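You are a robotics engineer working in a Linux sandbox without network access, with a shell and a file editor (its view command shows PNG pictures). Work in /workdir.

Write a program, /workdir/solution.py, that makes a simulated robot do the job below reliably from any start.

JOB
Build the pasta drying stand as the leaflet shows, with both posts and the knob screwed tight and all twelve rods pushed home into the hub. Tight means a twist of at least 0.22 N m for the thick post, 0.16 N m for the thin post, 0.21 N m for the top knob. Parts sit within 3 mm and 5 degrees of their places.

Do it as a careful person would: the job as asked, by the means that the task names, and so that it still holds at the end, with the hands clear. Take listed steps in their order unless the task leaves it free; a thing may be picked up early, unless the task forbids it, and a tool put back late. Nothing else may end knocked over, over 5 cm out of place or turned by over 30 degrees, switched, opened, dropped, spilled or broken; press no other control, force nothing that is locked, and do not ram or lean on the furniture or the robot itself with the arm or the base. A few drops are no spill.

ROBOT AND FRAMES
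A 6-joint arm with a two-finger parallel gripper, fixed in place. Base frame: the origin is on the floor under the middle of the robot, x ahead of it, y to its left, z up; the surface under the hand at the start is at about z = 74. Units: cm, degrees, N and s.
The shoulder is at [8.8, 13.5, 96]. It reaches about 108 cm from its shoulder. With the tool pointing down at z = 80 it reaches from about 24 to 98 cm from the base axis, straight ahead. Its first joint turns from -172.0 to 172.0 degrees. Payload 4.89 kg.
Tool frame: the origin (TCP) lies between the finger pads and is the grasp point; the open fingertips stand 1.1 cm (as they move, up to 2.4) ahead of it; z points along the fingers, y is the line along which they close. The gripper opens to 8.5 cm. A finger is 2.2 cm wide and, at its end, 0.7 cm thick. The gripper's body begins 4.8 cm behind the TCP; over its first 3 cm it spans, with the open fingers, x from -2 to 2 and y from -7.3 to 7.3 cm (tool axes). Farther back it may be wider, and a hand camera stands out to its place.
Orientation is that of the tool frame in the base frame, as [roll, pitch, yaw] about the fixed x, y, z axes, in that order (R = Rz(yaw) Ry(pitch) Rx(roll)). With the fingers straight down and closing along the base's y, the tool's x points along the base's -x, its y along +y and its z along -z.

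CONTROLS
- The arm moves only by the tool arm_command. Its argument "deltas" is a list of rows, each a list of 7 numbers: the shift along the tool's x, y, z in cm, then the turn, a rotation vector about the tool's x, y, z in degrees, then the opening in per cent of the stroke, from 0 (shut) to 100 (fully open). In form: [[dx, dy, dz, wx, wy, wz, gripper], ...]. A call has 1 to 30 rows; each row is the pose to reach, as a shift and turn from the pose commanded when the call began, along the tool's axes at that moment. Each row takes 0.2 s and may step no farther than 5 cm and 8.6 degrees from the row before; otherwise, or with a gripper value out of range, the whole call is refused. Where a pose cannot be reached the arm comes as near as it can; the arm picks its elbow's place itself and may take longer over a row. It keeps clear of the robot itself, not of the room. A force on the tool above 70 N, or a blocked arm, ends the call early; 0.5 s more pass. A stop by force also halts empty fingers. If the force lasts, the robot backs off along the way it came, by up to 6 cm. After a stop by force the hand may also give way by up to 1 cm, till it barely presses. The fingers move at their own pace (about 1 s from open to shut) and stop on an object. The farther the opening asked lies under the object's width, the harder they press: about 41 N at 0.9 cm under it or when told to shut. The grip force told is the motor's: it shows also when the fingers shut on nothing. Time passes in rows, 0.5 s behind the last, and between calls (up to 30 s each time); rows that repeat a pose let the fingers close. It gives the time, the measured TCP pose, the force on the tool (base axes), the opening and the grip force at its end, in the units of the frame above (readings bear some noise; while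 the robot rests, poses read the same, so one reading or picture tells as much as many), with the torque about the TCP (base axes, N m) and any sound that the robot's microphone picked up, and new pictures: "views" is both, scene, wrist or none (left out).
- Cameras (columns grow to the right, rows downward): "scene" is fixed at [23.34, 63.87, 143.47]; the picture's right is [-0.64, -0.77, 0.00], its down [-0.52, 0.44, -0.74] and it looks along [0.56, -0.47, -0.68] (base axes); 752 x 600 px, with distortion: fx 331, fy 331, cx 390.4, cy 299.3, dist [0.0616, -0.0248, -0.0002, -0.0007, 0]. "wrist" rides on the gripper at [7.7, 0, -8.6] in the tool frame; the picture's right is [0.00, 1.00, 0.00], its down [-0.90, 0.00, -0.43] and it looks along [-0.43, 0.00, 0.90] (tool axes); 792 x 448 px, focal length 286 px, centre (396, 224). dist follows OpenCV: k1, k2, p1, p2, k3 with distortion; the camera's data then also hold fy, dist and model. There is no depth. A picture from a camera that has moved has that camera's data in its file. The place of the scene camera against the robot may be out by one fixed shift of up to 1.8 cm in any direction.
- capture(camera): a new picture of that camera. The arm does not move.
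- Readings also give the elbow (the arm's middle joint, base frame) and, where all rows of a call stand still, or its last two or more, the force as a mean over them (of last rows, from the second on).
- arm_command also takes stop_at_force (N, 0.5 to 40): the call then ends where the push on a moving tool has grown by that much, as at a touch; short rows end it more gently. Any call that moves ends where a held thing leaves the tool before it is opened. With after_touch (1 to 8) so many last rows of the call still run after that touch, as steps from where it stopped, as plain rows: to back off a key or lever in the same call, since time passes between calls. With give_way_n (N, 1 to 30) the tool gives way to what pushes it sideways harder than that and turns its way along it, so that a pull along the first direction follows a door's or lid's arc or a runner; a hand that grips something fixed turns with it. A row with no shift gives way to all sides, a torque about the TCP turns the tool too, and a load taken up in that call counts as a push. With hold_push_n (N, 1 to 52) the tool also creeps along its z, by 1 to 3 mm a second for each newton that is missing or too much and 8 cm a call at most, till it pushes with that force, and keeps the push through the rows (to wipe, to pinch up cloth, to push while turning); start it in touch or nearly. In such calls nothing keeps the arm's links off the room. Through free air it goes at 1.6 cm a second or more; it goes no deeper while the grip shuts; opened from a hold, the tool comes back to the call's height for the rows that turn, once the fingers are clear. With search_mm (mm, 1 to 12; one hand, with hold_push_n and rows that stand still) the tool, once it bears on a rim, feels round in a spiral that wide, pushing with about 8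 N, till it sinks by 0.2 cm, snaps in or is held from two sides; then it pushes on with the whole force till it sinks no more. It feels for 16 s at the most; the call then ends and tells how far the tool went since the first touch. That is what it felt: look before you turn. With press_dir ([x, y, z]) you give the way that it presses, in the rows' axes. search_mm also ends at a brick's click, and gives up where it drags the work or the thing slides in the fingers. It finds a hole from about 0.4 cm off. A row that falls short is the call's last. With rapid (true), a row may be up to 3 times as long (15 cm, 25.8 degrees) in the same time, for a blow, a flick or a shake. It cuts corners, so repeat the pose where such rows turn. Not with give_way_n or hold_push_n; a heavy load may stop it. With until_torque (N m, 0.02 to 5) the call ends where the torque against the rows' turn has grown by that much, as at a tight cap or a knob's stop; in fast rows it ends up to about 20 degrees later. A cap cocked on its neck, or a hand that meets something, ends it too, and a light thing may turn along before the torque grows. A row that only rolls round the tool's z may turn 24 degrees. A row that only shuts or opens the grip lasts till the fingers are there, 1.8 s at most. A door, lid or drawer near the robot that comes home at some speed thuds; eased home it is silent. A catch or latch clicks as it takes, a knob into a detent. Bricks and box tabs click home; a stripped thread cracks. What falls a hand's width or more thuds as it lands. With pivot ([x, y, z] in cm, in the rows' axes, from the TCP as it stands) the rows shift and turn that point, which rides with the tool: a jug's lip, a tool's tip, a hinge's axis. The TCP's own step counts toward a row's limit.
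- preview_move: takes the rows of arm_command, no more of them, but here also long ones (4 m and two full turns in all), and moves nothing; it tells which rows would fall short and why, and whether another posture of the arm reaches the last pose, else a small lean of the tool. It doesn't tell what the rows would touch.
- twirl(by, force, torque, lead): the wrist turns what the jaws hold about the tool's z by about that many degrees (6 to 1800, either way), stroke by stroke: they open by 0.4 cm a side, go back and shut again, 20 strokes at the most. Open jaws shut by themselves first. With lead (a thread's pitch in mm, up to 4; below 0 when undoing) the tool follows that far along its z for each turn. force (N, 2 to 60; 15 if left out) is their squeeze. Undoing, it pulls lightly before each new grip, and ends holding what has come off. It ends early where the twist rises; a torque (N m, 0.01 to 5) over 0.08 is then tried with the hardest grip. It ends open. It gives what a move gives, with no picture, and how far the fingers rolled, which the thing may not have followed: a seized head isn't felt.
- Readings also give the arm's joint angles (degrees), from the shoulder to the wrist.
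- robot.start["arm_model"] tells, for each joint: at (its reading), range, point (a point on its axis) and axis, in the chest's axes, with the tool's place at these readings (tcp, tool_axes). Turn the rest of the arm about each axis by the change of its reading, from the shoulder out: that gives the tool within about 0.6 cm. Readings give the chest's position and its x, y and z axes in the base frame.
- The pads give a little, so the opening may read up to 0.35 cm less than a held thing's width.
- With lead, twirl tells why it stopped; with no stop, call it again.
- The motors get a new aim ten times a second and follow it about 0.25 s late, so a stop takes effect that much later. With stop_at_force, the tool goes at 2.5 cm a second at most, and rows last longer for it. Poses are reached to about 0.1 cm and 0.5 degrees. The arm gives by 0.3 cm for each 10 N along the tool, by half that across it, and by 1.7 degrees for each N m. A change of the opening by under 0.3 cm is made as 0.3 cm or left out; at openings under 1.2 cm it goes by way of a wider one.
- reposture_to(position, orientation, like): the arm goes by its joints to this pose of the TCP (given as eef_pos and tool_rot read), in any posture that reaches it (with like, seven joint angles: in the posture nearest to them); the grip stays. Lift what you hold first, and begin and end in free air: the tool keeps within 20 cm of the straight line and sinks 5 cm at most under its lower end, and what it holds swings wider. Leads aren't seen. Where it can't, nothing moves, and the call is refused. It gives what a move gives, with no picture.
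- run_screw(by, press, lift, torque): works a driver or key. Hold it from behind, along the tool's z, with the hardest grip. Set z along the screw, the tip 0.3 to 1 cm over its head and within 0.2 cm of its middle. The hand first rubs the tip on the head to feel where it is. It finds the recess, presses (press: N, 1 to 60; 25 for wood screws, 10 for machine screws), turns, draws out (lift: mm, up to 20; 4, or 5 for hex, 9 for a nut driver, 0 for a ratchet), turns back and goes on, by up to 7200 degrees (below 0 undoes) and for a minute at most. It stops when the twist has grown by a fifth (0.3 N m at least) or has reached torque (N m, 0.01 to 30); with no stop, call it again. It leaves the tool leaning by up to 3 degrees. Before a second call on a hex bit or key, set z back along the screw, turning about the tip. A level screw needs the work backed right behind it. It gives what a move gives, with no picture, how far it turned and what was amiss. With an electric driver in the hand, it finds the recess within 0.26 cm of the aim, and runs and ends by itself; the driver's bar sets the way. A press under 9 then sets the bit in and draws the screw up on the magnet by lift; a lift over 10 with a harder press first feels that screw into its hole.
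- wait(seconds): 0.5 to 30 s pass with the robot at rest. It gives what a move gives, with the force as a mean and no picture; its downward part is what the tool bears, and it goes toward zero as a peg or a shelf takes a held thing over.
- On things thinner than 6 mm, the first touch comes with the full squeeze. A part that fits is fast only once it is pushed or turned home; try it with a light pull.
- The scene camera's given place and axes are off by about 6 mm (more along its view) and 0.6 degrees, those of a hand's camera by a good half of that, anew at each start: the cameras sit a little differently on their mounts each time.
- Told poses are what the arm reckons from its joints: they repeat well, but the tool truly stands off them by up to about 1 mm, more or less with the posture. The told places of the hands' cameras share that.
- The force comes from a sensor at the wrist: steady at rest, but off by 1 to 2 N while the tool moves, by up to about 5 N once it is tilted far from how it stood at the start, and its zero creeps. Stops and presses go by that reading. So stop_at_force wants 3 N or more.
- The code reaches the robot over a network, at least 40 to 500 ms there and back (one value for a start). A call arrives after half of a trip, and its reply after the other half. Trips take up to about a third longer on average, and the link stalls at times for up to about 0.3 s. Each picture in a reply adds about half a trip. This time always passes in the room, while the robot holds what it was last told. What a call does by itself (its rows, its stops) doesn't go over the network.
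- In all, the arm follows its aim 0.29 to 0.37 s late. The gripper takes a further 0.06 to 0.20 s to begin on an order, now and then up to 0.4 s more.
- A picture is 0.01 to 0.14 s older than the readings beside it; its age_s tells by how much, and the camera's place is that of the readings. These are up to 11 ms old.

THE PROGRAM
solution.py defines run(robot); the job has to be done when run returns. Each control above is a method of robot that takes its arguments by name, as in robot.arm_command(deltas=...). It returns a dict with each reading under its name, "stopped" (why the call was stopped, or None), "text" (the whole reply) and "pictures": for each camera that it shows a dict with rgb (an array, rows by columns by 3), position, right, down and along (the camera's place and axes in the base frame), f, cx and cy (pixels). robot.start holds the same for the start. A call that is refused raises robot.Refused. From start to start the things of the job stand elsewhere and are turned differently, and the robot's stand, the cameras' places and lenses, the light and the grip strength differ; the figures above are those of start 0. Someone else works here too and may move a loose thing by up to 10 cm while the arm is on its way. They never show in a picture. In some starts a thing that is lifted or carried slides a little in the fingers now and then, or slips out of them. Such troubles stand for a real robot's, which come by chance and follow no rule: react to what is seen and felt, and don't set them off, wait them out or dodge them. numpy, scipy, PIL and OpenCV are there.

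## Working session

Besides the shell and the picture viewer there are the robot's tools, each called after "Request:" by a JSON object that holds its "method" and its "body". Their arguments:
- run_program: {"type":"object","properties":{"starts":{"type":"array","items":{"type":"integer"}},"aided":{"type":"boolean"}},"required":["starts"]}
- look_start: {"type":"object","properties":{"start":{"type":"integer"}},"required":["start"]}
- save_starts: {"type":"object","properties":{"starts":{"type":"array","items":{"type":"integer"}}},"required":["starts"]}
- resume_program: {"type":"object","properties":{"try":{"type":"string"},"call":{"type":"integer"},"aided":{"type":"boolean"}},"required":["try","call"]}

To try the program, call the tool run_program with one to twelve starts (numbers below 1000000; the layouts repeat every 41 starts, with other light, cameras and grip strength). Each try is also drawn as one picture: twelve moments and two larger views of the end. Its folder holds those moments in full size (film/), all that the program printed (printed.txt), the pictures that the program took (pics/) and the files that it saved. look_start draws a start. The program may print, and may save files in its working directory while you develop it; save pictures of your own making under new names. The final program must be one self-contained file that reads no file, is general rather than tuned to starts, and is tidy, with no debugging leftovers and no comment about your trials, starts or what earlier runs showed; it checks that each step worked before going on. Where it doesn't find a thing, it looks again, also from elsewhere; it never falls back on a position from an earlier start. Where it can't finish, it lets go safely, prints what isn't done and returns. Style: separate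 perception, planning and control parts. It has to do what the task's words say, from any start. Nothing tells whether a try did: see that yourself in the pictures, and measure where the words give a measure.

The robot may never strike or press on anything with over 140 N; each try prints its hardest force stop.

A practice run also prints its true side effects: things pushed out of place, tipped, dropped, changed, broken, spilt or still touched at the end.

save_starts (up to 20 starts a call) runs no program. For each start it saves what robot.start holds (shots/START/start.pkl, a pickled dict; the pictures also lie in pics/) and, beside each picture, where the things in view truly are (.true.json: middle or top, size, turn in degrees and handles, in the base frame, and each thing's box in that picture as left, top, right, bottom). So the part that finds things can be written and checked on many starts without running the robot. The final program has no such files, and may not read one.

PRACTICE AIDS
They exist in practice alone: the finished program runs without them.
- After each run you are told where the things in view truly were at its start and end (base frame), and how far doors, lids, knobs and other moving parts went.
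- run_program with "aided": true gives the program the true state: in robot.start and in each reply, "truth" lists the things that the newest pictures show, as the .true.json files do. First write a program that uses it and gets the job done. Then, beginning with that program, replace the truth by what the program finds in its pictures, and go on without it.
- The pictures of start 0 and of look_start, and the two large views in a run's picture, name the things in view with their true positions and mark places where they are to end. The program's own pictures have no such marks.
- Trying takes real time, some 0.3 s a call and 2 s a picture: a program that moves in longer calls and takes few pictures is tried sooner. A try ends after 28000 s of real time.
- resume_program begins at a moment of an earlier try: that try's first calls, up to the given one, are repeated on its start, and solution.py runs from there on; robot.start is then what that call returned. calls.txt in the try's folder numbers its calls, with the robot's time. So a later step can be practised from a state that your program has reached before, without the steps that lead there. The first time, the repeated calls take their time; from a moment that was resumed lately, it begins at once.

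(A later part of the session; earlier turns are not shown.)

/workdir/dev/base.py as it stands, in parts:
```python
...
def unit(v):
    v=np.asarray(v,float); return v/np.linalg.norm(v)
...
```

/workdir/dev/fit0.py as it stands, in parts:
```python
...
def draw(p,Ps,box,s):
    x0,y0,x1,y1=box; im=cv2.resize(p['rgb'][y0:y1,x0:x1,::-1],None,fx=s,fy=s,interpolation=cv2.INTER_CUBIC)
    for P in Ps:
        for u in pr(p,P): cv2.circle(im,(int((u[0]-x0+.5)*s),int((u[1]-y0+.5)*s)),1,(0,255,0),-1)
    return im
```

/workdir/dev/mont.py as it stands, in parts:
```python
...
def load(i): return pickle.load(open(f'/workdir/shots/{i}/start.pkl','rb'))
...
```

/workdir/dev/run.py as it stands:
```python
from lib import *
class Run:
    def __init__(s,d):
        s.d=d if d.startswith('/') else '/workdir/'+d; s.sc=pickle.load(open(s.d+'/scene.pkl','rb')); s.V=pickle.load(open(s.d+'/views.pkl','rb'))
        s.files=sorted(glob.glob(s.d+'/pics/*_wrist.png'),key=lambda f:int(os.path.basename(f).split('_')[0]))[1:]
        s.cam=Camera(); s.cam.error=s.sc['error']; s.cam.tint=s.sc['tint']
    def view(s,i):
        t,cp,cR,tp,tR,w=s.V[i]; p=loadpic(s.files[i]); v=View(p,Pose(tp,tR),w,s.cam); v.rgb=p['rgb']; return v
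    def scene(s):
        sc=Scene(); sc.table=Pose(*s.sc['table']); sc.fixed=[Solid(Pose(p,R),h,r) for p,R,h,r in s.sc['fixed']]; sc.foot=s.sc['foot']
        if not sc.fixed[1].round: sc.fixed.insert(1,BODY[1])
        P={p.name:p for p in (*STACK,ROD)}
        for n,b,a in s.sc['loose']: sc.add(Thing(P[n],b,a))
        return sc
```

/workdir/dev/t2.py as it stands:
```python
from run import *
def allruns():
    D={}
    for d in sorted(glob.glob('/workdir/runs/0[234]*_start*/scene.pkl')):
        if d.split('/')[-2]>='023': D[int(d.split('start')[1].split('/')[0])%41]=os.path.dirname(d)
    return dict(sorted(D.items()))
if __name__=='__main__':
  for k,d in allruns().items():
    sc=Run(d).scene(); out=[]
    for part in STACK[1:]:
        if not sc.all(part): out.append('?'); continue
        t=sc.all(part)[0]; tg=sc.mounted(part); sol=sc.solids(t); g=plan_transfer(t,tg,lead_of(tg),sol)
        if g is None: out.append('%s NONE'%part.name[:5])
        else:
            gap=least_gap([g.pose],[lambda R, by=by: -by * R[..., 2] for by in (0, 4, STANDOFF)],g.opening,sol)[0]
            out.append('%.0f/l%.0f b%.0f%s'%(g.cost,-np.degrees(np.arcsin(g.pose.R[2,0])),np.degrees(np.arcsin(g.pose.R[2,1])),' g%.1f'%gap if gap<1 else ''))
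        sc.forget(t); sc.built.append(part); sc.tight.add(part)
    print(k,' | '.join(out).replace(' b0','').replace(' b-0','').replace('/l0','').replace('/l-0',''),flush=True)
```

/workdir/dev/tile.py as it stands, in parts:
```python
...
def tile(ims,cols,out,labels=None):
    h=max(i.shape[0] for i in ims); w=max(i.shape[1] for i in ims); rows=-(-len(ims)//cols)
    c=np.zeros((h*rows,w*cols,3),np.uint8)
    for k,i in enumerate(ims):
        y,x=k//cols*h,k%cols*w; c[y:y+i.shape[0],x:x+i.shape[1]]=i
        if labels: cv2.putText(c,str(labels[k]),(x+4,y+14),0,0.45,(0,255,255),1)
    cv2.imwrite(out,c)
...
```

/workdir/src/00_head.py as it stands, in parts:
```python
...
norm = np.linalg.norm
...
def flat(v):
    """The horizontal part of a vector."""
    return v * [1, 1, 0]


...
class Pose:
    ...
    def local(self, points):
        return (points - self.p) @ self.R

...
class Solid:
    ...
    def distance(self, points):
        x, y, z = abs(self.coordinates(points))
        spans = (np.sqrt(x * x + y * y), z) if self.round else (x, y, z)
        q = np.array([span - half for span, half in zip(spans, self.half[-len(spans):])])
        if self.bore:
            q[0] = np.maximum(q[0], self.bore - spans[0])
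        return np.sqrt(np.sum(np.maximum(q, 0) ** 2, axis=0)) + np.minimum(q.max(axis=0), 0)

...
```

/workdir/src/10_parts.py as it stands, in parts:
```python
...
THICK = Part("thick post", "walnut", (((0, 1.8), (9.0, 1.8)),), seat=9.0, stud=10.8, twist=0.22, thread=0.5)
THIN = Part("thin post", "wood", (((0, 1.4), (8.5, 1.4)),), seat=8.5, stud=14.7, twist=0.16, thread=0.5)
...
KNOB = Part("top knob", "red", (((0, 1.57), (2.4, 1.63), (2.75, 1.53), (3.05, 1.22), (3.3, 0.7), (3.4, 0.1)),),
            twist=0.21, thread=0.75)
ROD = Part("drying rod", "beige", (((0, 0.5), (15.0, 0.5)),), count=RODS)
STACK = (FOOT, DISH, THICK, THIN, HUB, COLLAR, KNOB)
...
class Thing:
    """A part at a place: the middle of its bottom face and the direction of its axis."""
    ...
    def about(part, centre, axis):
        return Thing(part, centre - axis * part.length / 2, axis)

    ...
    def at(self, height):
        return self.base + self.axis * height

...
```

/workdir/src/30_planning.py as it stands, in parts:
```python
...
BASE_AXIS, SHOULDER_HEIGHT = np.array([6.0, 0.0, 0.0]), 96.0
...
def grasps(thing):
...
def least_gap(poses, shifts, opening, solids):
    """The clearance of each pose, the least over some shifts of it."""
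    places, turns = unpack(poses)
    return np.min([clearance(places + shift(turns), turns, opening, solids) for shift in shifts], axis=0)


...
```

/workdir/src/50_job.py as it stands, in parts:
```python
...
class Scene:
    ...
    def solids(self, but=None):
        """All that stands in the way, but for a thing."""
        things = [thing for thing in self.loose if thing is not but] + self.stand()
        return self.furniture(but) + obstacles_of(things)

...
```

Request:
{"method": "run_program", "body": {"starts": [21,5,13,24,29,33,36,38]}}

```text
start 21: the program ran to its end; ended at 2125 s after 901 calls; force stops 0; side effects: none; picture: runs/050_start21/film.png
truly, at the start (base frame, cm): marble foot middle [46.5, -15.4, 76.2], turned -110.0 degrees; flour dish middle [79.4, -16.1, 75.2], turned -147.0 degrees; rod hub middle [48.5, -61.5, 75.8], turned 80.0 degrees; brass collar middle [92.3, -10.4, 74.5], turned 56.0 degrees; drying rod middle [75.6, 12.5, 76.1], turned -32.0 degrees; drying rod middle [73.9, 9.8, 76.1], turned -32.0 degrees; drying rod middle [72.2, 7.1, 76.1], turned -32.0 degrees; drying rod middle [70.5, 4.4, 76.1], turned -32.0 degrees; drying rod middle [68.8, 1.7, 76.1], turned -32.0 degrees; drying rod middle [67.1, -1.0, 76.1], turned -32.0 degrees; drying rod middle [33.0, -32.3, 76.1], turned -31.0 degrees; drying rod middle [31.4, -35.1, 76.1], turned -31.0 degrees; drying rod middle [29.7, -37.8, 76.1], turned -31.0 degrees; drying rod middle [28.1, -40.6, 76.1], turned -31.0 degrees; drying rod middle [26.4, -43.3, 76.1], turned -31.0 degrees; drying rod middle [24.8, -46.1, 76.1], turned -31.0 degrees
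truly, at the end (base frame, cm): marble foot middle [46.5, -15.4, 76.2], turned -110.0 degrees; flour dish middle [46.5, -15.4, 77.4], turned -161.0 degrees; rod hub middle [46.5, -15.4, 95.9], turned 107.0 degrees; brass collar middle [46.5, -15.3, 98.2], turned 27.0 degrees; drying rod middle [54.0, -22.3, 95.1], turned 138.0 degrees; drying rod middle [49.4, -25.1, 95.1], turned 106.0 degrees; drying rod middle [44.3, -25.3, 95.1], turned 77.0 degrees; drying rod middle [39.7, -22.9, 95.0], turned 48.0 degrees; drying rod middle [36.9, -18.5, 95.1], turned 17.0 degrees; drying rod middle [36.6, -13.3, 95.1], turned -12.0 degrees; drying rod middle [39.1, -8.5, 95.1], turned -43.0 degrees; drying rod middle [43.8, -5.7, 95.1], turned 105.0 degrees; drying rod middle [48.7, -5.5, 95.0], turned -103.0 degrees; drying rod middle [53.4, -8.0, 95.1], turned -133.0 degrees; drying rod middle [56.2, -12.4, 95.1], turned -162.0 degrees; drying rod middle [56.4, -17.6, 95.1], turned -13.0 degrees
Trying again: the flour dish is not between the fingers.
The thick post is tight at 0.35 N m.
The thin post is tight at 0.34 N m.
The top knob is tight at 0.32 N m.
Trying again: practice drop of the drying rod.
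Trying again: practice drop of the drying rod.
Trying again: practice drop of the drying rod.
Trying again: practice drop of the drying rod.
Trying again: practice drop of the drying rod.
Trying again: practice drop of the drying rod.
Trying again: practice drop of the drying rod.
Trying again: practice drop of the drying rod.
Trying again: practice drop of the drying rod.
Trying again: practice drop of the drying rod.
Trying again: practice drop of the drying rod.
Trying again: a move was stopped: stopped in row 19: the held thing left the tool; the commanded pose is now the measured one.
Trying again: a move was stopped: stopped in row 11: the held thing left the tool; the commanded pose is now the measured one.
Trying again: practice drop of the drying rod.

start 5: the program ran to its end; ended at 1915 s after 904 calls; force stops 0; side effects: ps rod on the floor; picture: runs/050_start5/film.png
truly, at the start (base frame, cm): marble foot middle [54.6, -35.4, 76.2], turned 77.0 degrees; flour dish middle [95.1, -23.3, 75.2], turned -143.0 degrees; rod hub middle [38.7, -73.7, 75.8], turned 86.0 degrees; brass collar middle [71.7, -20.9, 74.5], turned 81.0 degrees; drying rod middle [70.6, 1.4, 76.1], turned -29.0 degrees; drying rod middle [69.0, -1.5, 76.1], turned -29.0 degrees; drying rod middle [67.5, -4.3, 76.1], turned -29.0 degrees; drying rod middle [66.0, -7.1, 76.1], turned -29.0 degrees; drying rod middle [64.4, -9.9, 76.1], turned -29.0 degrees; drying rod middle [62.9, -12.7, 76.1], turned -29.0 degrees; drying rod middle [31.9, -39.0, 76.1], turned -27.0 degrees; drying rod middle [30.4, -41.8, 76.1], turned -27.0 degrees; drying rod middle [28.9, -44.6, 76.1], turned -27.0 degrees; drying rod middle [27.5, -47.5, 76.1], turned -27.0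 degrees; drying rod middle [26.0, -50.3, 76.1], turned -27.0 degrees; drying rod middle [24.6, -53.2, 76.1], turned -27.0 degrees
truly, at the end (base frame, cm): marble foot middle [48.8, -35.2, 76.2], turned 75.0 degrees; flour dish middle [48.8, -35.2, 77.4], turned -178.0 degrees; rod hub middle [48.7, -35.2, 95.9], turned 113.0 degrees; brass collar middle [48.7, -35.2, 98.2], turned 52.0 degrees; drying rod middle [35.8, 13.7, 0.5], turned -45.0 degrees; drying rod middle [54.8, -27.1, 95.1], turned -126.0 degrees; drying rod middle [44.8, -25.9, 95.1], turned -67.0 degrees; drying rod middle [40.6, -29.1, 95.1], turned -37.0 degrees; drying rod middle [39.4, -39.1, 95.1], turned 23.0 degrees; drying rod middle [58.0, -31.1, 95.1], turned -156.0 degrees; drying rod middle [56.8, -41.3, 95.1], turned 143.0 degrees; drying rod middle [58.8, -36.5, 95.1], turned -8.0 degrees; drying rod middle [52.8, -44.5, 95.1], turned 114.0 degrees; drying rod middle [47.6, -45.2, 95.1], turned -96.0 degrees; drying rod middle [42.6, -43.3, 95.1], turned 53.0 degrees; drying rod middle [38.7, -34.0, 95.1], turned -7.0 degrees
Trying again: a move was stopped: stopped in row 6: the held thing left the tool; the commanded pose is now the measured one.
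The thick post is tight at 0.31 N m.
The thin post is tight at 0.29 N m.
Trying again: a move was stopped: stopped in row 3: the held thing left the tool; the commanded pose is now the measured one.
The top knob is tight at 0.38 N m.
Trying again: practice drop of the drying rod.
Trying again: the rod did not go into its hole.
Trying again: practice drop of the drying rod.
Trying again: practice drop of the drying rod.
Trying again: practice drop of the drying rod.
Trying again: practice drop of the drying rod.
Trying again: practice drop of the drying rod.
Trying again: practice drop of the drying rod.
Trying again: practice drop of the drying rod.
Trying again: practice drop of the drying rod.
Trying again: practice drop of the drying rod.
Trying again: practice drop of the drying rod.
Trying again: practice drop of the drying rod.
Not finished (the drying rod was not found). Left to do: 1 rods not home.

start 13: the program ran to its end; ended at 1977 s after 858 calls; force stops 0; side effects: ps rod on the floor; picture: runs/050_start13/film.png
truly, at the start (base frame, cm): marble foot middle [55.6, -23.2, 76.2], turned 151.0 degrees; flour dish middle [81.2, -38.9, 75.2], turned 43.0 degrees; rod hub middle [23.8, -74.6, 75.8], turned -35.0 degrees; brass collar middle [53.4, -43.9, 74.5], turned -156.0 degrees; drying rod middle [86.8, -4.3, 76.1], turned -69.0 degrees; drying rod middle [83.8, -5.4, 76.1], turned -69.0 degrees; drying rod middle [80.8, -6.6, 76.1], turned -69.0 degrees; drying rod middle [77.8, -7.7, 76.1], turned -69.0 degrees; drying rod middle [74.8, -8.8, 76.1], turned -69.0 degrees; drying rod middle [71.8, -10.0, 76.1], turned -69.0 degrees; drying rod middle [42.0, -48.6, 76.1], turned -38.0 degrees; drying rod middle [40.1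, -51.1, 76.1], turned -38.0 degrees; drying rod middle [38.1, -53.6, 76.1], turned -38.0 degrees; drying rod middle [36.1, -56.1, 76.1], turned -38.0 degrees; drying rod middle [34.1, -58.6, 76.1], turned -38.0 degrees; drying rod middle [32.1, -61.1, 76.1], turned -38.0 degrees
truly, at the end (base frame, cm): marble foot middle [55.6, -23.2, 76.2], turned 151.0 degrees; flour dish middle [55.6, -23.3, 77.4], turned 45.0 degrees; rod hub middle [55.6, -23.2, 95.9], turned 6.0 degrees; brass collar middle [55.5, -23.3, 98.2], turned -146.0 degrees; drying rod middle [51.3, -32.3, 95.1], turned -116.0 degrees; drying rod middle [47.4, -29.1, 95.1], turned 36.0 degrees; drying rod middle [45.5, -24.1, 95.1], turned 5.0 degrees; drying rod middle [49.5, -15.0, 95.1], turned 126.0 degrees; drying rod middle [46.3, -19.0, 95.1], turned 155.0 degrees; drying rod middle [45.0, -9.8, 0.5], turned -17.0 degrees; drying rod middle [54.6, -13.1, 95.1], turned -84.0 degrees; drying rod middle [59.6, -13.9, 95.1], turned -114.0 degrees; drying rod middle [63.8, -17.2, 95.1], turned -144.0 degrees; drying rod middle [65.6, -22.1, 95.1], turned -174.0 degrees; drying rod middle [64.8, -27.3, 95.1], turned -24.0 degrees; drying rod middle [61.5, -31.4, 95.1], turned 126.0 degrees
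The thick post is tight at 0.41 N m.
The thin post is tight at 0.27 N m.
The top knob is tight at 0.34 N m.
Trying again: practice drop of the drying rod.
Trying again: practice drop of the drying rod.
Trying again: practice drop of the drying rod.
Trying again: practice drop of the drying rod.
Trying again: practice drop of the drying rod.
Trying again: the drying rod is not between the fingers.
Trying again: the drying rod is not between the fingers.
Trying again: practice drop of the drying rod.
Trying again: practice drop of the drying rod.
Trying again: practice drop of the drying rod.
Trying again: practice drop of the drying rod.
Trying again: practice drop of the drying rod.
Trying again: practice drop of the drying rod.
Not finished (the drying rod was not found). Left to do: 1 rods not home.

start 24: the program ran to its end; ended at 1701 s after 819 calls; force stops 0; side effects: none; picture: runs/050_start24/film.png
truly, at the start (base frame, cm): marble foot middle [67.6, -30.5, 76.2], turned 54.0 degrees; flour dish middle [89.1, -17.9, 75.2], turned -152.0 degrees; rod hub middle [55.2, -72.4, 75.8], turned -65.0 degrees; brass collar middle [50.5, -18.5, 74.5], turned 104.0 degrees; drying rod middle [72.9, 3.8, 76.1], turned -44.0 degrees; drying rod middle [70.7, 1.4, 76.1], turned -44.0 degrees; drying rod middle [68.5, -0.9, 76.1], turned -44.0 degrees; drying rod middle [66.3, -3.2, 76.1], turned -44.0 degrees; drying rod middle [64.0, -5.5, 76.1], turned -44.0 degrees; drying rod middle [61.8, -7.8, 76.1], turned -44.0 degrees; drying rod middle [40.0, -40.5, 76.1], turned -46.0 degrees; drying rod middle [37.7, -42.7, 76.1], turned -46.0 degrees; drying rod middle [35.4, -44.9, 76.1], turned -46.0 degrees; drying rod middle [33.1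, -47.1, 76.1], turned -46.0 degrees; drying rod middle [30.8, -49.4, 76.1], turned -46.0 degrees; drying rod middle [28.5, -51.6, 76.1], turned -46.0 degrees
truly, at the end (base frame, cm): marble foot middle [67.6, -30.5, 76.2], turned 53.0 degrees; flour dish middle [67.6, -30.5, 77.4], turned -168.0 degrees; rod hub middle [67.6, -30.6, 95.9], turned -41.0 degrees; brass collar middle [67.6, -30.6, 98.2], turned 103.0 degrees; drying rod middle [58.0, -33.9, 95.1], turned 19.0 degrees; drying rod middle [60.9, -38.2, 95.1], turned -131.0 degrees; drying rod middle [65.5, -40.5, 95.1], turned -102.0 degrees; drying rod middle [77.5, -32.5, 95.1], turned 169.0 degrees; drying rod middle [75.2, -37.3, 95.1], turned 138.0 degrees; drying rod middle [70.9, -40.1, 95.1], turned -71.0 degrees; drying rod middle [77.2, -27.3, 95.0], turned -161.0 degrees; drying rod middle [74.2, -22.9, 95.1], turned -131.0 degrees; drying rod middle [69.5, -20.6, 95.1], turned -101.0 degrees; drying rod middle [64.3, -21.0, 95.0], turned -71.0 degrees; drying rod middle [60.0, -23.9, 95.1], turned -41.0 degrees; drying rod middle [57.6, -28.6, 95.1], turned -11.0 degrees
The thick post is tight at 0.41 N m.
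The thin post is tight at 0.36 N m.
The top knob is tight at 0.34 N m.
Trying again: practice drop of the drying rod.
Trying again: practice drop of the drying rod.
Trying again: practice drop of the drying rod.
Trying again: practice drop of the drying rod.
Trying again: practice drop of the drying rod.
Trying again: practice drop of the drying rod.
Trying again: practice drop of the drying rod.
Trying again: practice drop of the drying rod.
Trying again: practice drop of the drying rod.
Trying again: practice drop of the drying rod.
Trying again: practice drop of the drying rod.
Trying again: practice drop of the drying rod.

start 29: the program ran to its end; ended at 2021 s after 824 calls; force stops 0; side effects: none; picture: runs/050_start29/film.png
truly, at the start (base frame, cm): marble foot middle [49.1, -30.2, 76.2], turned 111.0 degrees; flour dish middle [88.4, -26.5, 75.2], turned 43.0 degrees; rod hub middle [40.0, -79.1, 75.8], turned 171.0 degrees; brass collar middle [66.9, -17.9, 74.5], turned 7.0 degrees; drying rod middle [88.6, 0.2, 76.1], turned -70.0 degrees; drying rod middle [85.6, -0.9, 76.1], turned -70.0 degrees; drying rod middle [82.6, -2.0, 76.1], turned -70.0 degrees; drying rod middle [79.6, -3.1, 76.1], turned -70.0 degrees; drying rod middle [76.6, -4.2, 76.1], turned -70.0 degrees; drying rod middle [73.6, -5.3, 76.1], turned -70.0 degrees; drying rod middle [37.4, -47.2, 76.1], turned -16.0 degrees; drying rod middle [36.5, -50.3, 76.1], turned -16.0 degrees; drying rod middle [35.6, -53.4, 76.1], turned -16.0 degrees; drying rod middle [34.7, -56.5, 76.1], turned -16.0 degrees; drying rod middle [33.8, -59.5, 76.1], turned -16.0 degrees; drying rod middle [32.9, -62.6, 76.1], turned -16.0 degrees
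truly, at the end (base frame, cm): marble foot middle [49.1, -30.1, 76.2], turned 112.0 degrees; flour dish middle [49.2, -30.1, 77.4], turned 27.0 degrees; rod hub middle [49.2, -30.2, 95.9], turned -163.0 degrees; brass collar middle [49.1, -30.1, 98.2], turned -13.0 degrees; drying rod middle [39.5, -33.0, 95.1], turned 16.0 degrees; drying rod middle [42.2, -37.5, 95.1], turned -134.0 degrees; drying rod middle [39.3, -27.8, 95.0], turned -13.0 degrees; drying rod middle [46.7, -40.0, 95.1], turned 75.0 degrees; drying rod middle [52.1, -39.9, 95.1], turned 107.0 degrees; drying rod middle [41.7, -23.3, 95.1], turned 138.0 degrees; drying rod middle [59.0, -32.5, 95.1], turned -13.0 degrees; drying rod middle [58.9, -27.5, 95.1], turned -165.0 degrees; drying rod middle [56.2, -22.9, 95.0], turned -135.0 degrees; drying rod middle [51.3, -20.3, 95.1], turned -102.0 degrees; drying rod middle [46.2, -20.5, 95.1], turned -73.0 degrees; drying rod middle [56.6, -37.1, 95.1], turned -43.0 degrees
The thick post is tight at 0.45 N m.
The thin post is tight at 0.32 N m.
The top knob is tight at 0.30 N m.
Trying again: practice drop of the drying rod.
Trying again: practice drop of the drying rod.
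Trying again: practice drop of the drying rod.
Trying again: practice drop of the drying rod.
Trying again: practice drop of the drying rod.
Trying again: practice drop of the drying rod.
Trying again: practice drop of the drying rod.
Trying again: practice drop of the drying rod.
Trying again: practice drop of the drying rod.
Trying again: practice drop of the drying rod.
Trying again: practice drop of the drying rod.
Trying again: practice drop of the drying rod.

start 33: the program ran to its end; ended at 1819 s after 852 calls; force stops 0; side effects: none; picture: runs/050_start33/film.png
truly, at the start (base frame, cm): marble foot middle [71.8, -27.8, 76.2], turned -154.0 degrees; flour dish middle [99.1, -21.0, 75.2], turned -137.0 degrees; rod hub middle [50.0, -65.1, 75.8], turned -85.0 degrees; brass collar middle [76.3, -9.9, 74.5], turned 119.0 degrees; drying rod middle [95.4, 5.8, 76.1], turned -48.0 degrees; drying rod middle [93.0, 3.7, 76.1], turned -48.0 degrees; drying rod middle [90.6, 1.5, 76.1], turned -48.0 degrees; drying rod middle [88.2, -0.6, 76.1], turned -48.0 degrees; drying rod middle [85.8, -2.7, 76.1], turned -48.0 degrees; drying rod middle [83.4, -4.9, 76.1], turned -48.0 degrees; drying rod middle [46.6, -30.4, 76.1], turned -46.0 degrees; drying rod middle [44.4, -32.6, 76.1], turned -46.0 degrees; drying rod middle [42.1, -34.9, 76.1], turned -46.0 degrees; drying rod middle [39.8, -37.1, 76.1], turned -46.0 degrees; drying rod middle [37.5, -39.3, 76.1], turned -46.0 degrees; drying rod middle [35.2, -41.6, 76.1], turned -46.0 degrees
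truly, at the end (base frame, cm): marble foot middle [71.8, -27.8, 76.2], turned -154.0 degrees; flour dish middle [71.9, -27.9, 77.4], turned -153.0 degrees; rod hub middle [71.9, -27.9, 95.9], turned -60.0 degrees; brass collar middle [71.8, -27.9, 98.2], turned 96.0 degrees; drying rod middle [61.8, -27.9, 95.1], turned 0.0 degrees; drying rod middle [66.7, -19.2, 95.1], turned 121.0 degrees; drying rod middle [63.1, -33.0, 95.1], turned 30.0 degrees; drying rod middle [66.8, -36.7, 95.1], turned 60.0 degrees; drying rod middle [82.0, -27.8, 95.1], turned -180.0 degrees; drying rod middle [80.7, -32.8, 95.1], turned -29.0 degrees; drying rod middle [77.0, -36.6, 95.1], turned 120.0 degrees; drying rod middle [72.1, -38.0, 95.1], turned 91.0 degrees; drying rod middle [80.6, -22.7, 95.1], turned 31.0 degrees; drying rod middle [76.9, -19.1, 95.1], turned -120.0 degrees; drying rod middle [71.8, -17.8, 95.1], turned -90.0 degrees; drying rod middle [63.0, -23.0, 95.1], turned -29.0 degrees
Trying again: a move was stopped: stopped in row 3: the held thing left the tool; the commanded pose is now the measured one.
The thick post is tight at 0.30 N m.
The thin post is tight at 0.24 N m.
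The top knob is tight at 0.35 N m.
Trying again: practice drop of the drying rod.
Trying again: practice drop of the drying rod.
Trying again: practice drop of the drying rod.
Trying again: practice drop of the drying rod.
Trying again: practice drop of the drying rod.
Trying again: practice drop of the drying rod.
Trying again: practice drop of the drying rod.
Trying again: practice drop of the drying rod.
Trying again: practice drop of the drying rod.
Trying again: practice drop of the drying rod.
Trying again: practice drop of the drying rod.
Trying again: practice drop of the drying rod.

start 36: the program ran to its end; ended at 1927 s after 867 calls; force stops 0; side effects: none; picture: runs/050_start36/film.png
truly, at the start (base frame, cm): marble foot middle [64.2, -20.0, 76.2], turned -48.0 degrees; flour dish middle [105.2, -11.5, 75.2], turned -108.0 degrees; rod hub middle [56.6, -69.7, 75.8], turned 5.0 degrees; brass collar middle [68.5, -3.5, 74.5], turned -122.0 degrees; drying rod middle [97.3, 10.8, 76.1], turned -50.0 degrees; drying rod middle [94.8, 8.7, 76.1], turned -50.0 degrees; drying rod middle [92.4, 6.6, 76.1], turned -50.0 degrees; drying rod middle [89.9, 4.6, 76.1], turned -50.0 degrees; drying rod middle [87.5, 2.5, 76.1], turned -50.0 degrees; drying rod middle [85.1, 0.4, 76.1], turned -50.0 degrees; drying rod middle [51.3, -39.8, 76.1], turned -46.0 degrees; drying rod middle [49.1, -42.1, 76.1], turned -46.0 degrees; drying rod middle [46.8, -44.3, 76.1], turned -46.0 degrees; drying rod middle [44.5, -46.6, 76.1], turned -46.0 degrees; drying rod middle [42.2, -48.8, 76.1], turned -46.0 degrees; drying rod middle [39.9, -51.0, 76.1], turned -46.0 degrees
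truly, at the end (base frame, cm): marble foot middle [64.2, -20.0, 76.2], turned -48.0 degrees; flour dish middle [64.3, -20.0, 77.4], turned -129.0 degrees; rod hub middle [64.3, -20.0, 95.9], turned 45.0 degrees; brass collar middle [64.2, -19.9, 98.2], turned -147.0 degrees; drying rod middle [54.5, -22.6, 95.1], turned -165.0 degrees; drying rod middle [57.1, -27.1, 95.1], turned 44.0 degrees; drying rod middle [54.6, -17.3, 95.1], turned 164.0 degrees; drying rod middle [61.6, -10.3, 95.1], turned 106.0 degrees; drying rod middle [71.5, -12.9, 95.1], turned -135.0 degrees; drying rod middle [66.8, -29.8, 95.0], turned -76.0 degrees; drying rod middle [71.4, -27.3, 95.1], turned 134.0 degrees; drying rod middle [74.1, -22.7, 95.1], turned 164.0 degrees; drying rod middle [74.1, -17.4, 95.1], turned -165.0 degrees; drying rod middle [67.0, -10.3, 95.1], turned -105.0 degrees; drying rod middle [57.2, -12.8, 95.1], turned 135.0 degrees; drying rod middle [61.6, -29.8, 95.1], turned 74.0 degrees
The thick post is tight at 0.30 N m.
The thin post is tight at 0.24 N m.
Trying again: a move was stopped: stopped in row 8: the held thing left the tool; the commanded pose is now the measured one.
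The top knob is tight at 0.29 N m.
Trying again: practice drop of the drying rod.
Trying again: practice drop of the drying rod.
Trying again: practice drop of the drying rod.
Trying again: a move was stopped: stopped in row 3: the held thing left the tool; the commanded pose is now the measured one.
Trying again: practice drop of the drying rod.
Trying again: practice drop of the drying rod.
Trying again: practice drop of the drying rod.
Trying again: practice drop of the drying rod.
Trying again: practice drop of the drying rod.
Trying again: practice drop of the drying rod.
Trying again: practice drop of the drying rod.
Trying again: practice drop of the drying rod.
Trying again: practice drop of the drying rod.

start 38: the program ran to its end; ended at 1656 s after 781 calls; force stops 0; side effects: none; picture: runs/050_start38/film.png
truly, at the start (base frame, cm): marble foot middle [65.3, -18.6, 76.2], turned -117.0 degrees; flour dish middle [91.8, -7.7, 75.2], turned -135.0 degrees; rod hub middle [34.2, -63.8, 75.8], turned -121.0 degrees; brass collar middle [80.5, -26.8, 74.5], turned -109.0 degrees; drying rod middle [87.2, 15.2, 76.1], turned -60.0 degrees; drying rod middle [84.4, 13.6, 76.1], turned -60.0 degrees; drying rod middle [81.7, 11.9, 76.1], turned -60.0 degrees; drying rod middle [78.9, 10.3, 76.1], turned -60.0 degrees; drying rod middle [76.2, 8.7, 76.1], turned -60.0 degrees; drying rod middle [73.4, 7.1, 76.1], turned -60.0 degrees; drying rod middle [47.4, -34.2, 76.1], turned -74.0 degrees; drying rod middle [44.3, -35.1, 76.1], turned -74.0 degrees; drying rod middle [41.3, -35.9, 76.1], turned -74.0 degrees; drying rod middle [38.2, -36.8, 76.1], turned -74.0 degrees; drying rod middle [35.1, -37.6, 76.1], turned -74.0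 degrees; drying rod middle [32.0, -38.5, 76.1], turned -74.0 degrees
truly, at the end (base frame, cm): marble foot middle [65.3, -18.6, 76.2], turned -117.0 degrees; flour dish middle [65.3, -18.7, 77.4], turned -152.0 degrees; rod hub middle [65.3, -18.7, 95.9], turned -84.0 degrees; brass collar middle [65.3, -18.7, 98.2], turned -116.0 degrees; drying rod middle [56.1, -14.5, 95.1], turned -25.0 degrees; drying rod middle [55.3, -19.8, 95.1], turned 6.0 degrees; drying rod middle [57.1, -24.6, 95.1], turned -144.0 degrees; drying rod middle [75.4, -17.6, 95.1], turned -174.0 degrees; drying rod middle [66.4, -28.7, 95.1], turned -84.0 degrees; drying rod middle [74.6, -22.8, 95.0], turned 157.0 degrees; drying rod middle [71.4, -26.8, 95.1], turned 127.0 degrees; drying rod middle [73.5, -12.7, 95.1], turned -144.0 degrees; drying rod middle [61.2, -27.9, 95.1], turned 66.0 degrees; drying rod middle [69.3, -9.4, 95.1], turned -113.0 degrees; drying rod middle [64.2, -8.6, 95.1], turned -84.0 degrees; thick post middle [65.3, -18.6, 82.0], turned 106.0 degrees
The thick post is tight at 0.30 N m.
The thin post is tight at 0.26 N m.
The top knob is tight at 0.33 N m.
Trying again: practice drop of the drying rod.
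Trying again: practice drop of the drying rod.
Trying again: the drying rod is not between the fingers.
Trying again: practice drop of the drying rod.
Trying again: practice drop of the drying rod.
Trying again: practice drop of the drying rod.
Trying again: practice drop of the drying rod.
Trying again: practice drop of the drying rod.
Trying again: practice drop of the drying rod.
Trying again: practice drop of the drying rod.
Trying again: practice drop of the drying rod.
Trying again: practice drop of the drying rod.
Not finished (no rod can be brought to the next hole). Left to do: 1 rods not home.
```

```bash
cd /workdir && for s in 5 13 38; do echo "== $s"; grep -E "^## |^!! " runs/050_start$s/log.txt | cut -c1-130; done
```

```text
== 5
!! put_on a move was stopped: stopped in row 6: the held thing left the tool; the commanded pose is now the measured one
## found flour dish [30.16,8.92,1.23] [-0.,0.,1.] cpu 2
!! put_on a move was stopped: stopped in row 3: the held thing left the tool; the commanded pose is now the measured one
## found rod hub [-10.04,-38.54,1.21] [0.,0.,1.] cpu 2
## drop drying rod [-12.43,-10.54,17.11] [0.91,-0.42,0.]
!! insert_rod practice drop of the drying rod
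## found drying rod [-13.,-11.65,2.3] [-0.9,0.36,0.25] cpu 6
!! insert_rod the rod did not go into its hole
## drop drying rod [-7.41,-14.31,15.16] [-0.7,-0.72,0.]
!! insert_rod practice drop of the drying rod
## found drying rod [-6.51,-15.6,0.49] [0.72,0.69,0.] cpu 6
## drop drying rod [-18.71,-10.14,6.13] [-0.94,0.34,0.]
!! insert_rod practice drop of the drying rod
## found drying rod [-19.02,-10.91,2.67] [-0.91,0.42,0.] cpu 4
## drop drying rod [-18.98,-12.57,7.07] [-0.97,0.22,0.]
!! insert_rod practice drop of the drying rod
## found drying rod [-18.7,-12.57,2.73] [-0.98,0.21,0.01] cpu 3
## drop drying rod [13.81,20.,7.75] [-0.64,0.77,-0.]
!! insert_rod practice drop of the drying rod
## found drying rod [14.67,21.16,1.66] [-0.56,0.81,0.17] cpu 6
## drop drying rod [-17.66,-13.76,11.04] [-1.,-0.04,0.]
!! insert_rod practice drop of the drying rod
## found drying rod [-18.71,-4.65,1.03] [0.73,0.68,0.01] cpu 2
## drop drying rod [12.91,23.23,18.6] [-0.92,0.4,-0.]
!! insert_rod practice drop of the drying rod
## found drying rod [14.45,24.79,2.87] [0.99,0.1,0.03] cpu 6
## drop drying rod [-24.2,-18.05,24.07] [-0.89,0.46,0.]
!! insert_rod practice drop of the drying rod
## found drying rod [-25.46,-17.49,2.1] [-0.89,0.46,0.] cpu 2
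## drop drying rod [12.31,25.81,8.52] [-0.89,0.46,0.]
!! insert_rod practice drop of the drying rod
## found drying rod [12.52,26.13,2.49] [-0.87,0.45,0.19] cpu 3
## drop drying rod [16.59,29.21,6.61] [-0.85,0.52,-0.01]
!! insert_rod practice drop of the drying rod
## found drying rod [15.27,27.95,2.52] [-0.68,0.73,0.] cpu 2
## drop drying rod [3.4,15.6,19.68] [-0.01,1.,0.]
!! insert_rod practice drop of the drying rod
## found drying rod [4.66,16.31,0.49] [-0.06,1.,-0.] cpu 3
## drop drying rod [13.42,30.55,12.76] [-0.63,0.78,0.01]
!! insert_rod practice drop of the drying rod
!! seek the drying rod was not found
!! recover the drying rod was not found
## GAVE UP the drying rod was not found
== 13
## drop drying rod [-10.28,13.71,22.48] [-0.96,0.29,0.01]
!! insert_rod practice drop of the drying rod
!! seek the drying rod was not found
!! recover the drying rod was not found
## GAVE UP the drying rod was not found
## drop drying rod [22.28,15.43,9.12] [0.35,-0.94,0.]
!! insert_rod practice drop of the drying rod
## found drying rod [22.44,15.31,2.1] [-0.36,0.93,0.] cpu 3
## drop drying rod [-13.44,-25.3,10.45] [-0.78,0.62,0.]
!! insert_rod practice drop of the drying rod
## found drying rod [-13.57,-24.71,2.35] [-0.85,0.53,-0.06] cpu 7
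## drop drying rod [18.77,14.73,20.28] [-0.55,0.83,0.]
!! insert_rod practice drop of the drying rod
## found drying rod [18.94,15.25,2.72] [-0.52,0.85,0.] cpu 4
## drop drying rod [-12.49,-21.68,23.96] [-0.84,0.55,0.01]
!! insert_rod practice drop of the drying rod
## found drying rod [-12.49,-21.63,0.5] [-0.83,0.55,0.] cpu 5
## found drying rod [-12.5,-21.63,0.5] [-0.84,0.55,0.] cpu 4
!! take the drying rod is not between the fingers
## found drying rod [-12.5,-21.62,0.5] [-0.83,0.55,0.] cpu 4
!! take the drying rod is not between the fingers
## drop drying rod [27.31,17.87,8.22] [-0.35,0.94,0.]
!! insert_rod practice drop of the drying rod
## found drying rod [27.18,17.88,2.66] [-0.36,0.93,0.] cpu 2
## drop drying rod [0.79,-25.8,17.95] [-0.76,0.65,0.]
!! insert_rod practice drop of the drying rod
## found drying rod [0.68,-25.65,0.5] [-0.77,0.64,0.] cpu 2
## drop drying rod [22.36,9.5,20.26] [0.83,0.56,-0.]
!! insert_rod practice drop of the drying rod
## found drying rod [34.45,3.26,0.49] [0.4,0.92,0.] cpu 2
## drop drying rod [-3.43,-24.55,19.29] [-0.23,0.97,0.]
!! insert_rod practice drop of the drying rod
## found drying rod [-3.41,-24.47,0.5] [-0.23,0.97,0.] cpu 3
## drop drying rod [-16.98,-32.22,14.5] [-0.5,0.87,0.]
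!! insert_rod practice drop of the drying rod
## found drying rod [-16.92,-32.15,2.62] [-0.51,0.86,0.] cpu 2
## drop drying rod [-22.15,-37.08,6.02] [-0.85,0.52,0.]
!! insert_rod practice drop of the drying rod
## found drying rod [-22.14,-37.12,2.65] [-0.86,0.51,0.] cpu 2
!! seek the drying rod was not found
## GAVE UP the drying rod was not found
== 38
## drop drying rod [-5.69,-14.28,14.81] [0.53,0.83,0.14]
!! insert_rod practice drop of the drying rod
## found drying rod [-5.67,-14.34,1.56] [0.52,0.84,0.16] cpu 5
## drop drying rod [-15.52,-16.98,9.24] [-0.86,0.52,-0.]
!! insert_rod practice drop of the drying rod
## found drying rod [-14.16,-15.62,1.01] [-0.87,0.48,0.07] cpu 5
## found drying rod [-14.16,-15.61,0.96] [-0.88,0.48,0.07] cpu 5
!! take the drying rod is not between the fingers
## drop drying rod [8.25,12.51,22.75] [0.38,-0.93,-0.]
!! insert_rod practice drop of the drying rod
## found drying rod [8.22,12.4,0.5] [-0.37,0.93,-0.] cpu 5
## drop drying rod [11.08,25.94,9.85] [-0.39,0.92,-0.]
!! insert_rod practice drop of the drying rod
## found drying rod [10.71,26.43,2.48] [-0.41,0.91,-0.07] cpu 5
## drop drying rod [-23.98,-17.12,17.8] [-0.27,0.96,0.]
!! insert_rod practice drop of the drying rod
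## found drying rod [-24.64,-16.9,2.39] [-0.17,0.98,-0.07] cpu 5
## drop drying rod [13.64,13.96,28.42] [0.27,-0.96,0.01]
!! insert_rod practice drop of the drying rod
## found drying rod [32.94,21.37,0.5] [0.85,0.53,-0.] cpu 5
## drop drying rod [9.6,24.16,13.58] [-0.77,0.64,0.]
!! insert_rod practice drop of the drying rod
## found drying rod [10.36,24.,2.38] [-0.75,0.63,-0.18] cpu 5
## drop drying rod [-24.36,-4.34,17.08] [-0.53,0.85,0.01]
!! insert_rod practice drop of the drying rod
## found drying rod [-14.83,6.57,0.5] [-0.64,0.76,0.] cpu 3
## drop drying rod [15.85,31.58,9.91] [0.5,-0.87,0.]
!! insert_rod practice drop of the drying rod
## found drying rod [11.51,26.34,2.67] [-0.86,0.51,-0.01] cpu 3
## drop drying rod [-29.16,-14.25,12.73] [-0.43,0.9,0.]
!! insert_rod practice drop of the drying rod
## found drying rod [-28.98,-12.13,1.86] [-0.32,0.93,-0.19] cpu 2
## drop drying rod [11.41,27.89,18.78] [-0.7,0.71,0.]
!! insert_rod practice drop of the drying rod
## found drying rod [10.54,28.48,2.34] [-0.58,0.81,-0.07] cpu 3
## GAVE UP no rod can be brought to the next hole
```

View /workdir/runs/050_start38/film.png

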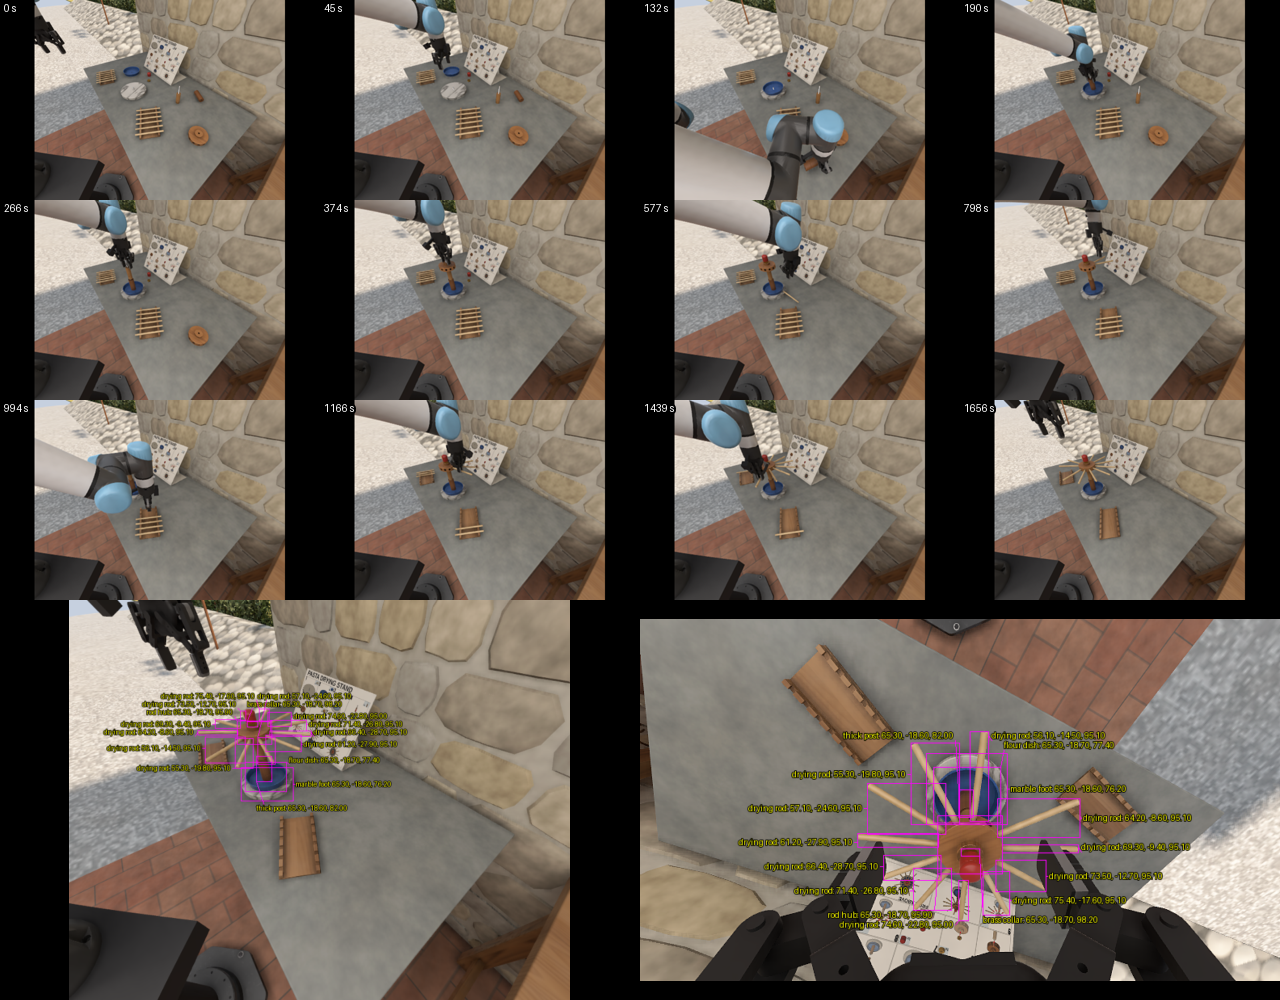

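```bash
cd /workdir/dev && cat > t38.py <<'E'
from run import *
r=Run('runs/050_start38'); sc=r.scene(); sc.loose=[]; sc.built=list(STACK); sc.tight={THICK,THIN,KNOB}
L=open(r.d+'/log.txt').read().split('\n'); sc.phase=float([l for l in L if l.startswith('  phase')][0].split()[1])
t=Thing.about(ROD,sc.foot+[32.94,21.37,0.5],unit(np.array([.85,.53,0]))); sc.loose.append(t)
print('table local',sc.table.local(t.at(0)),sc.table.local(t.at(15)),'R',norm(flat(t.at(0)-BASE_AXIS)),norm(flat(t.at(15)-BASE_AXIS)))
for s in sc.fixed: print(s.half,s.distance(np.array([t.at(h) for h in (0,7.5,15)])))
G=grasps(t); P=[g.pose for g in G]; sol=sc.solids(t)
g=least_gap(P,[lambda R,by=by:-by*R[...,2] for by in (0,4,9)],G[0].opening,sol); gn=least_gap(P,[lambda R,by=by:-by*R[...,2] for by in (0,4,9)],G[0].opening,[])
c=np.array([x.cost for x in G]); print((gn>0).sum(),((gn>0)&np.isfinite(c)).sum(),(g>0.1).sum(),((g>.1)&np.isfinite(c)).sum(),g.max())
k=[i for i,l in enumerate(L) if 'found drying rod [32.94' in l][0]; n=[int(l.split()[1]) for l in L[:k] if l.startswith(' look')][-3:]
tile([draw(r.view(i),[t]) for i in n],2,'o.png')
r=Run('runs/050_start13'); sc=r.scene(); print(sc.table.local(sc.foot),sc.table.local(sc.foot+[-10.28,13.71,0]))
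for d in sorted(glob.glob('/workdir/runs/0[45]*')):
    if os.path.exists(d+'/scene.pkl'):
        s=pickle.load(open(d+'/scene.pkl','rb')); print(os.path.basename(d)[9:],(Pose(*s['table']).local(s['foot'])[0]+36).round(0),end='; ')
E
python3 t38.py; cat dry2.py | head -60
```

```text
table local [-6.24 34.12  0.5 ] [-2.58 48.66  0.5 ] R 85.89127316460228 98.83875207040357
[13 13 50] [72.89 79.29 85.84]
[ 4.5  4.5 90. ] [ 99.3  106.18 113.13]
[ 25. 165. 112.] [42.24 40.41 38.58]
[ 1.5  21.   15.05] [19.98 20.05 22.75]
[ 2.25 21.   13.25] [34.75 34.01 34.9 ]
396 132 92 26 4.894502432154653
[-25.79   6.67   0.  ] [-42.74   9.21   0.  ]
114 35.0; 46 22.0; 48 18.0; 50 23.0; 51 20.0; 53 29.0; 55 30.0; 59 33.0; 64 20.0; 65 29.0; 67 29.0; 68 17.0; 10 20.0; 14 30.0; 18 32.0; 23 20.0; 29 15.0; 31 28.0; 34 24.0; 7 17.0; 102 21.0; 104 24.0; 110 29.0; 112 16.0; 80 27.0; 84 19.0; 87 22.0; 93 23.0; 95 10.0; 96 30.0; 98 27.0; 99 29.0; 10 20.0; 14 30.0; 23 20.0; 29 15.0; 3 30.0; 34 23.0; 1 29.0; 10 20.0; 14 30.0; 21 13.0; 26 29.0; 33 24.0; 37 17.0; 6 13.0; 1 29.0; 10 20.0; 17 30.0; 26 29.0; 30 16.0; 33 24.0; 5 22.0; 6 13.0; 11 22.0; 13 10.0; 19 18.0; 2 20.0; 22 23.0; 28 29.0; 4 30.0; 7 17.0; 13 10.0; 28 29.0; 13 10.0; 21 13.0; 24 28.0; 29 15.0; 33 24.0; 36 14.0; 38 23.0; 5 22.0; """rods only, for several hub phases"""
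from dry import *
from t2 import allruns
def rods(sc,phase):
    b=Builder.__new__(Builder); b.scene=sc; b.arm=a=FA(); a.b=b; b.load=None; b.hole=None; b.failed=[]; notes=[]
    sc.built=list(STACK); sc.tight=set(STACK); sc.loose=sc.all(ROD); sc.phase=phase
    try:
        for i in range(len(sc.loose)):
            t0=time.time(); t=b.choose_rod(); g=b.plan(t); b.go(backed_off(g.pose,STANDOFF),g.opening); a.aim=g.pose; sc.forget(t); b.load=Load(g,g.held,g.held,1,g.held); a.opening=0
            a.aim=a.aim.shifted(LIFT); T=b.target(ROD); p=b.hover(T,lead_of(T)); a.aim=p; b.release(); sc.filled.add(b.hole)
            if g.cost>22 or time.time()-t0>5: notes.append('%d:c%.0f h%.0f l%.0f b%.0f %.0fs'%(i,g.cost,abs(g.held.base@g.held.axis),np.degrees(np.arcsin(g.held.axis[2])),np.degrees(np.arcsin(p.R[2,1])),time.time()-t0))
        n=len(b.look_closely(sc.mounted(HUB).centre,30,3))
        if n<3: notes.append('final %d'%n)
    except (Stuck,Mishap) as e: notes.append('FAILED at %d: %s'%(i,e))
    return notes
if __name__=='__main__':
    A=allruns()
    for k in sys.argv[1:]:
        for ph in (0,7.5,15,22.5):
            sc=Run(A[int(k)]).scene(); print(k,ph,*rods(sc,azimuth(sc.foot-BASE_AXIS)+ph),sep='; ',flush=True)
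```

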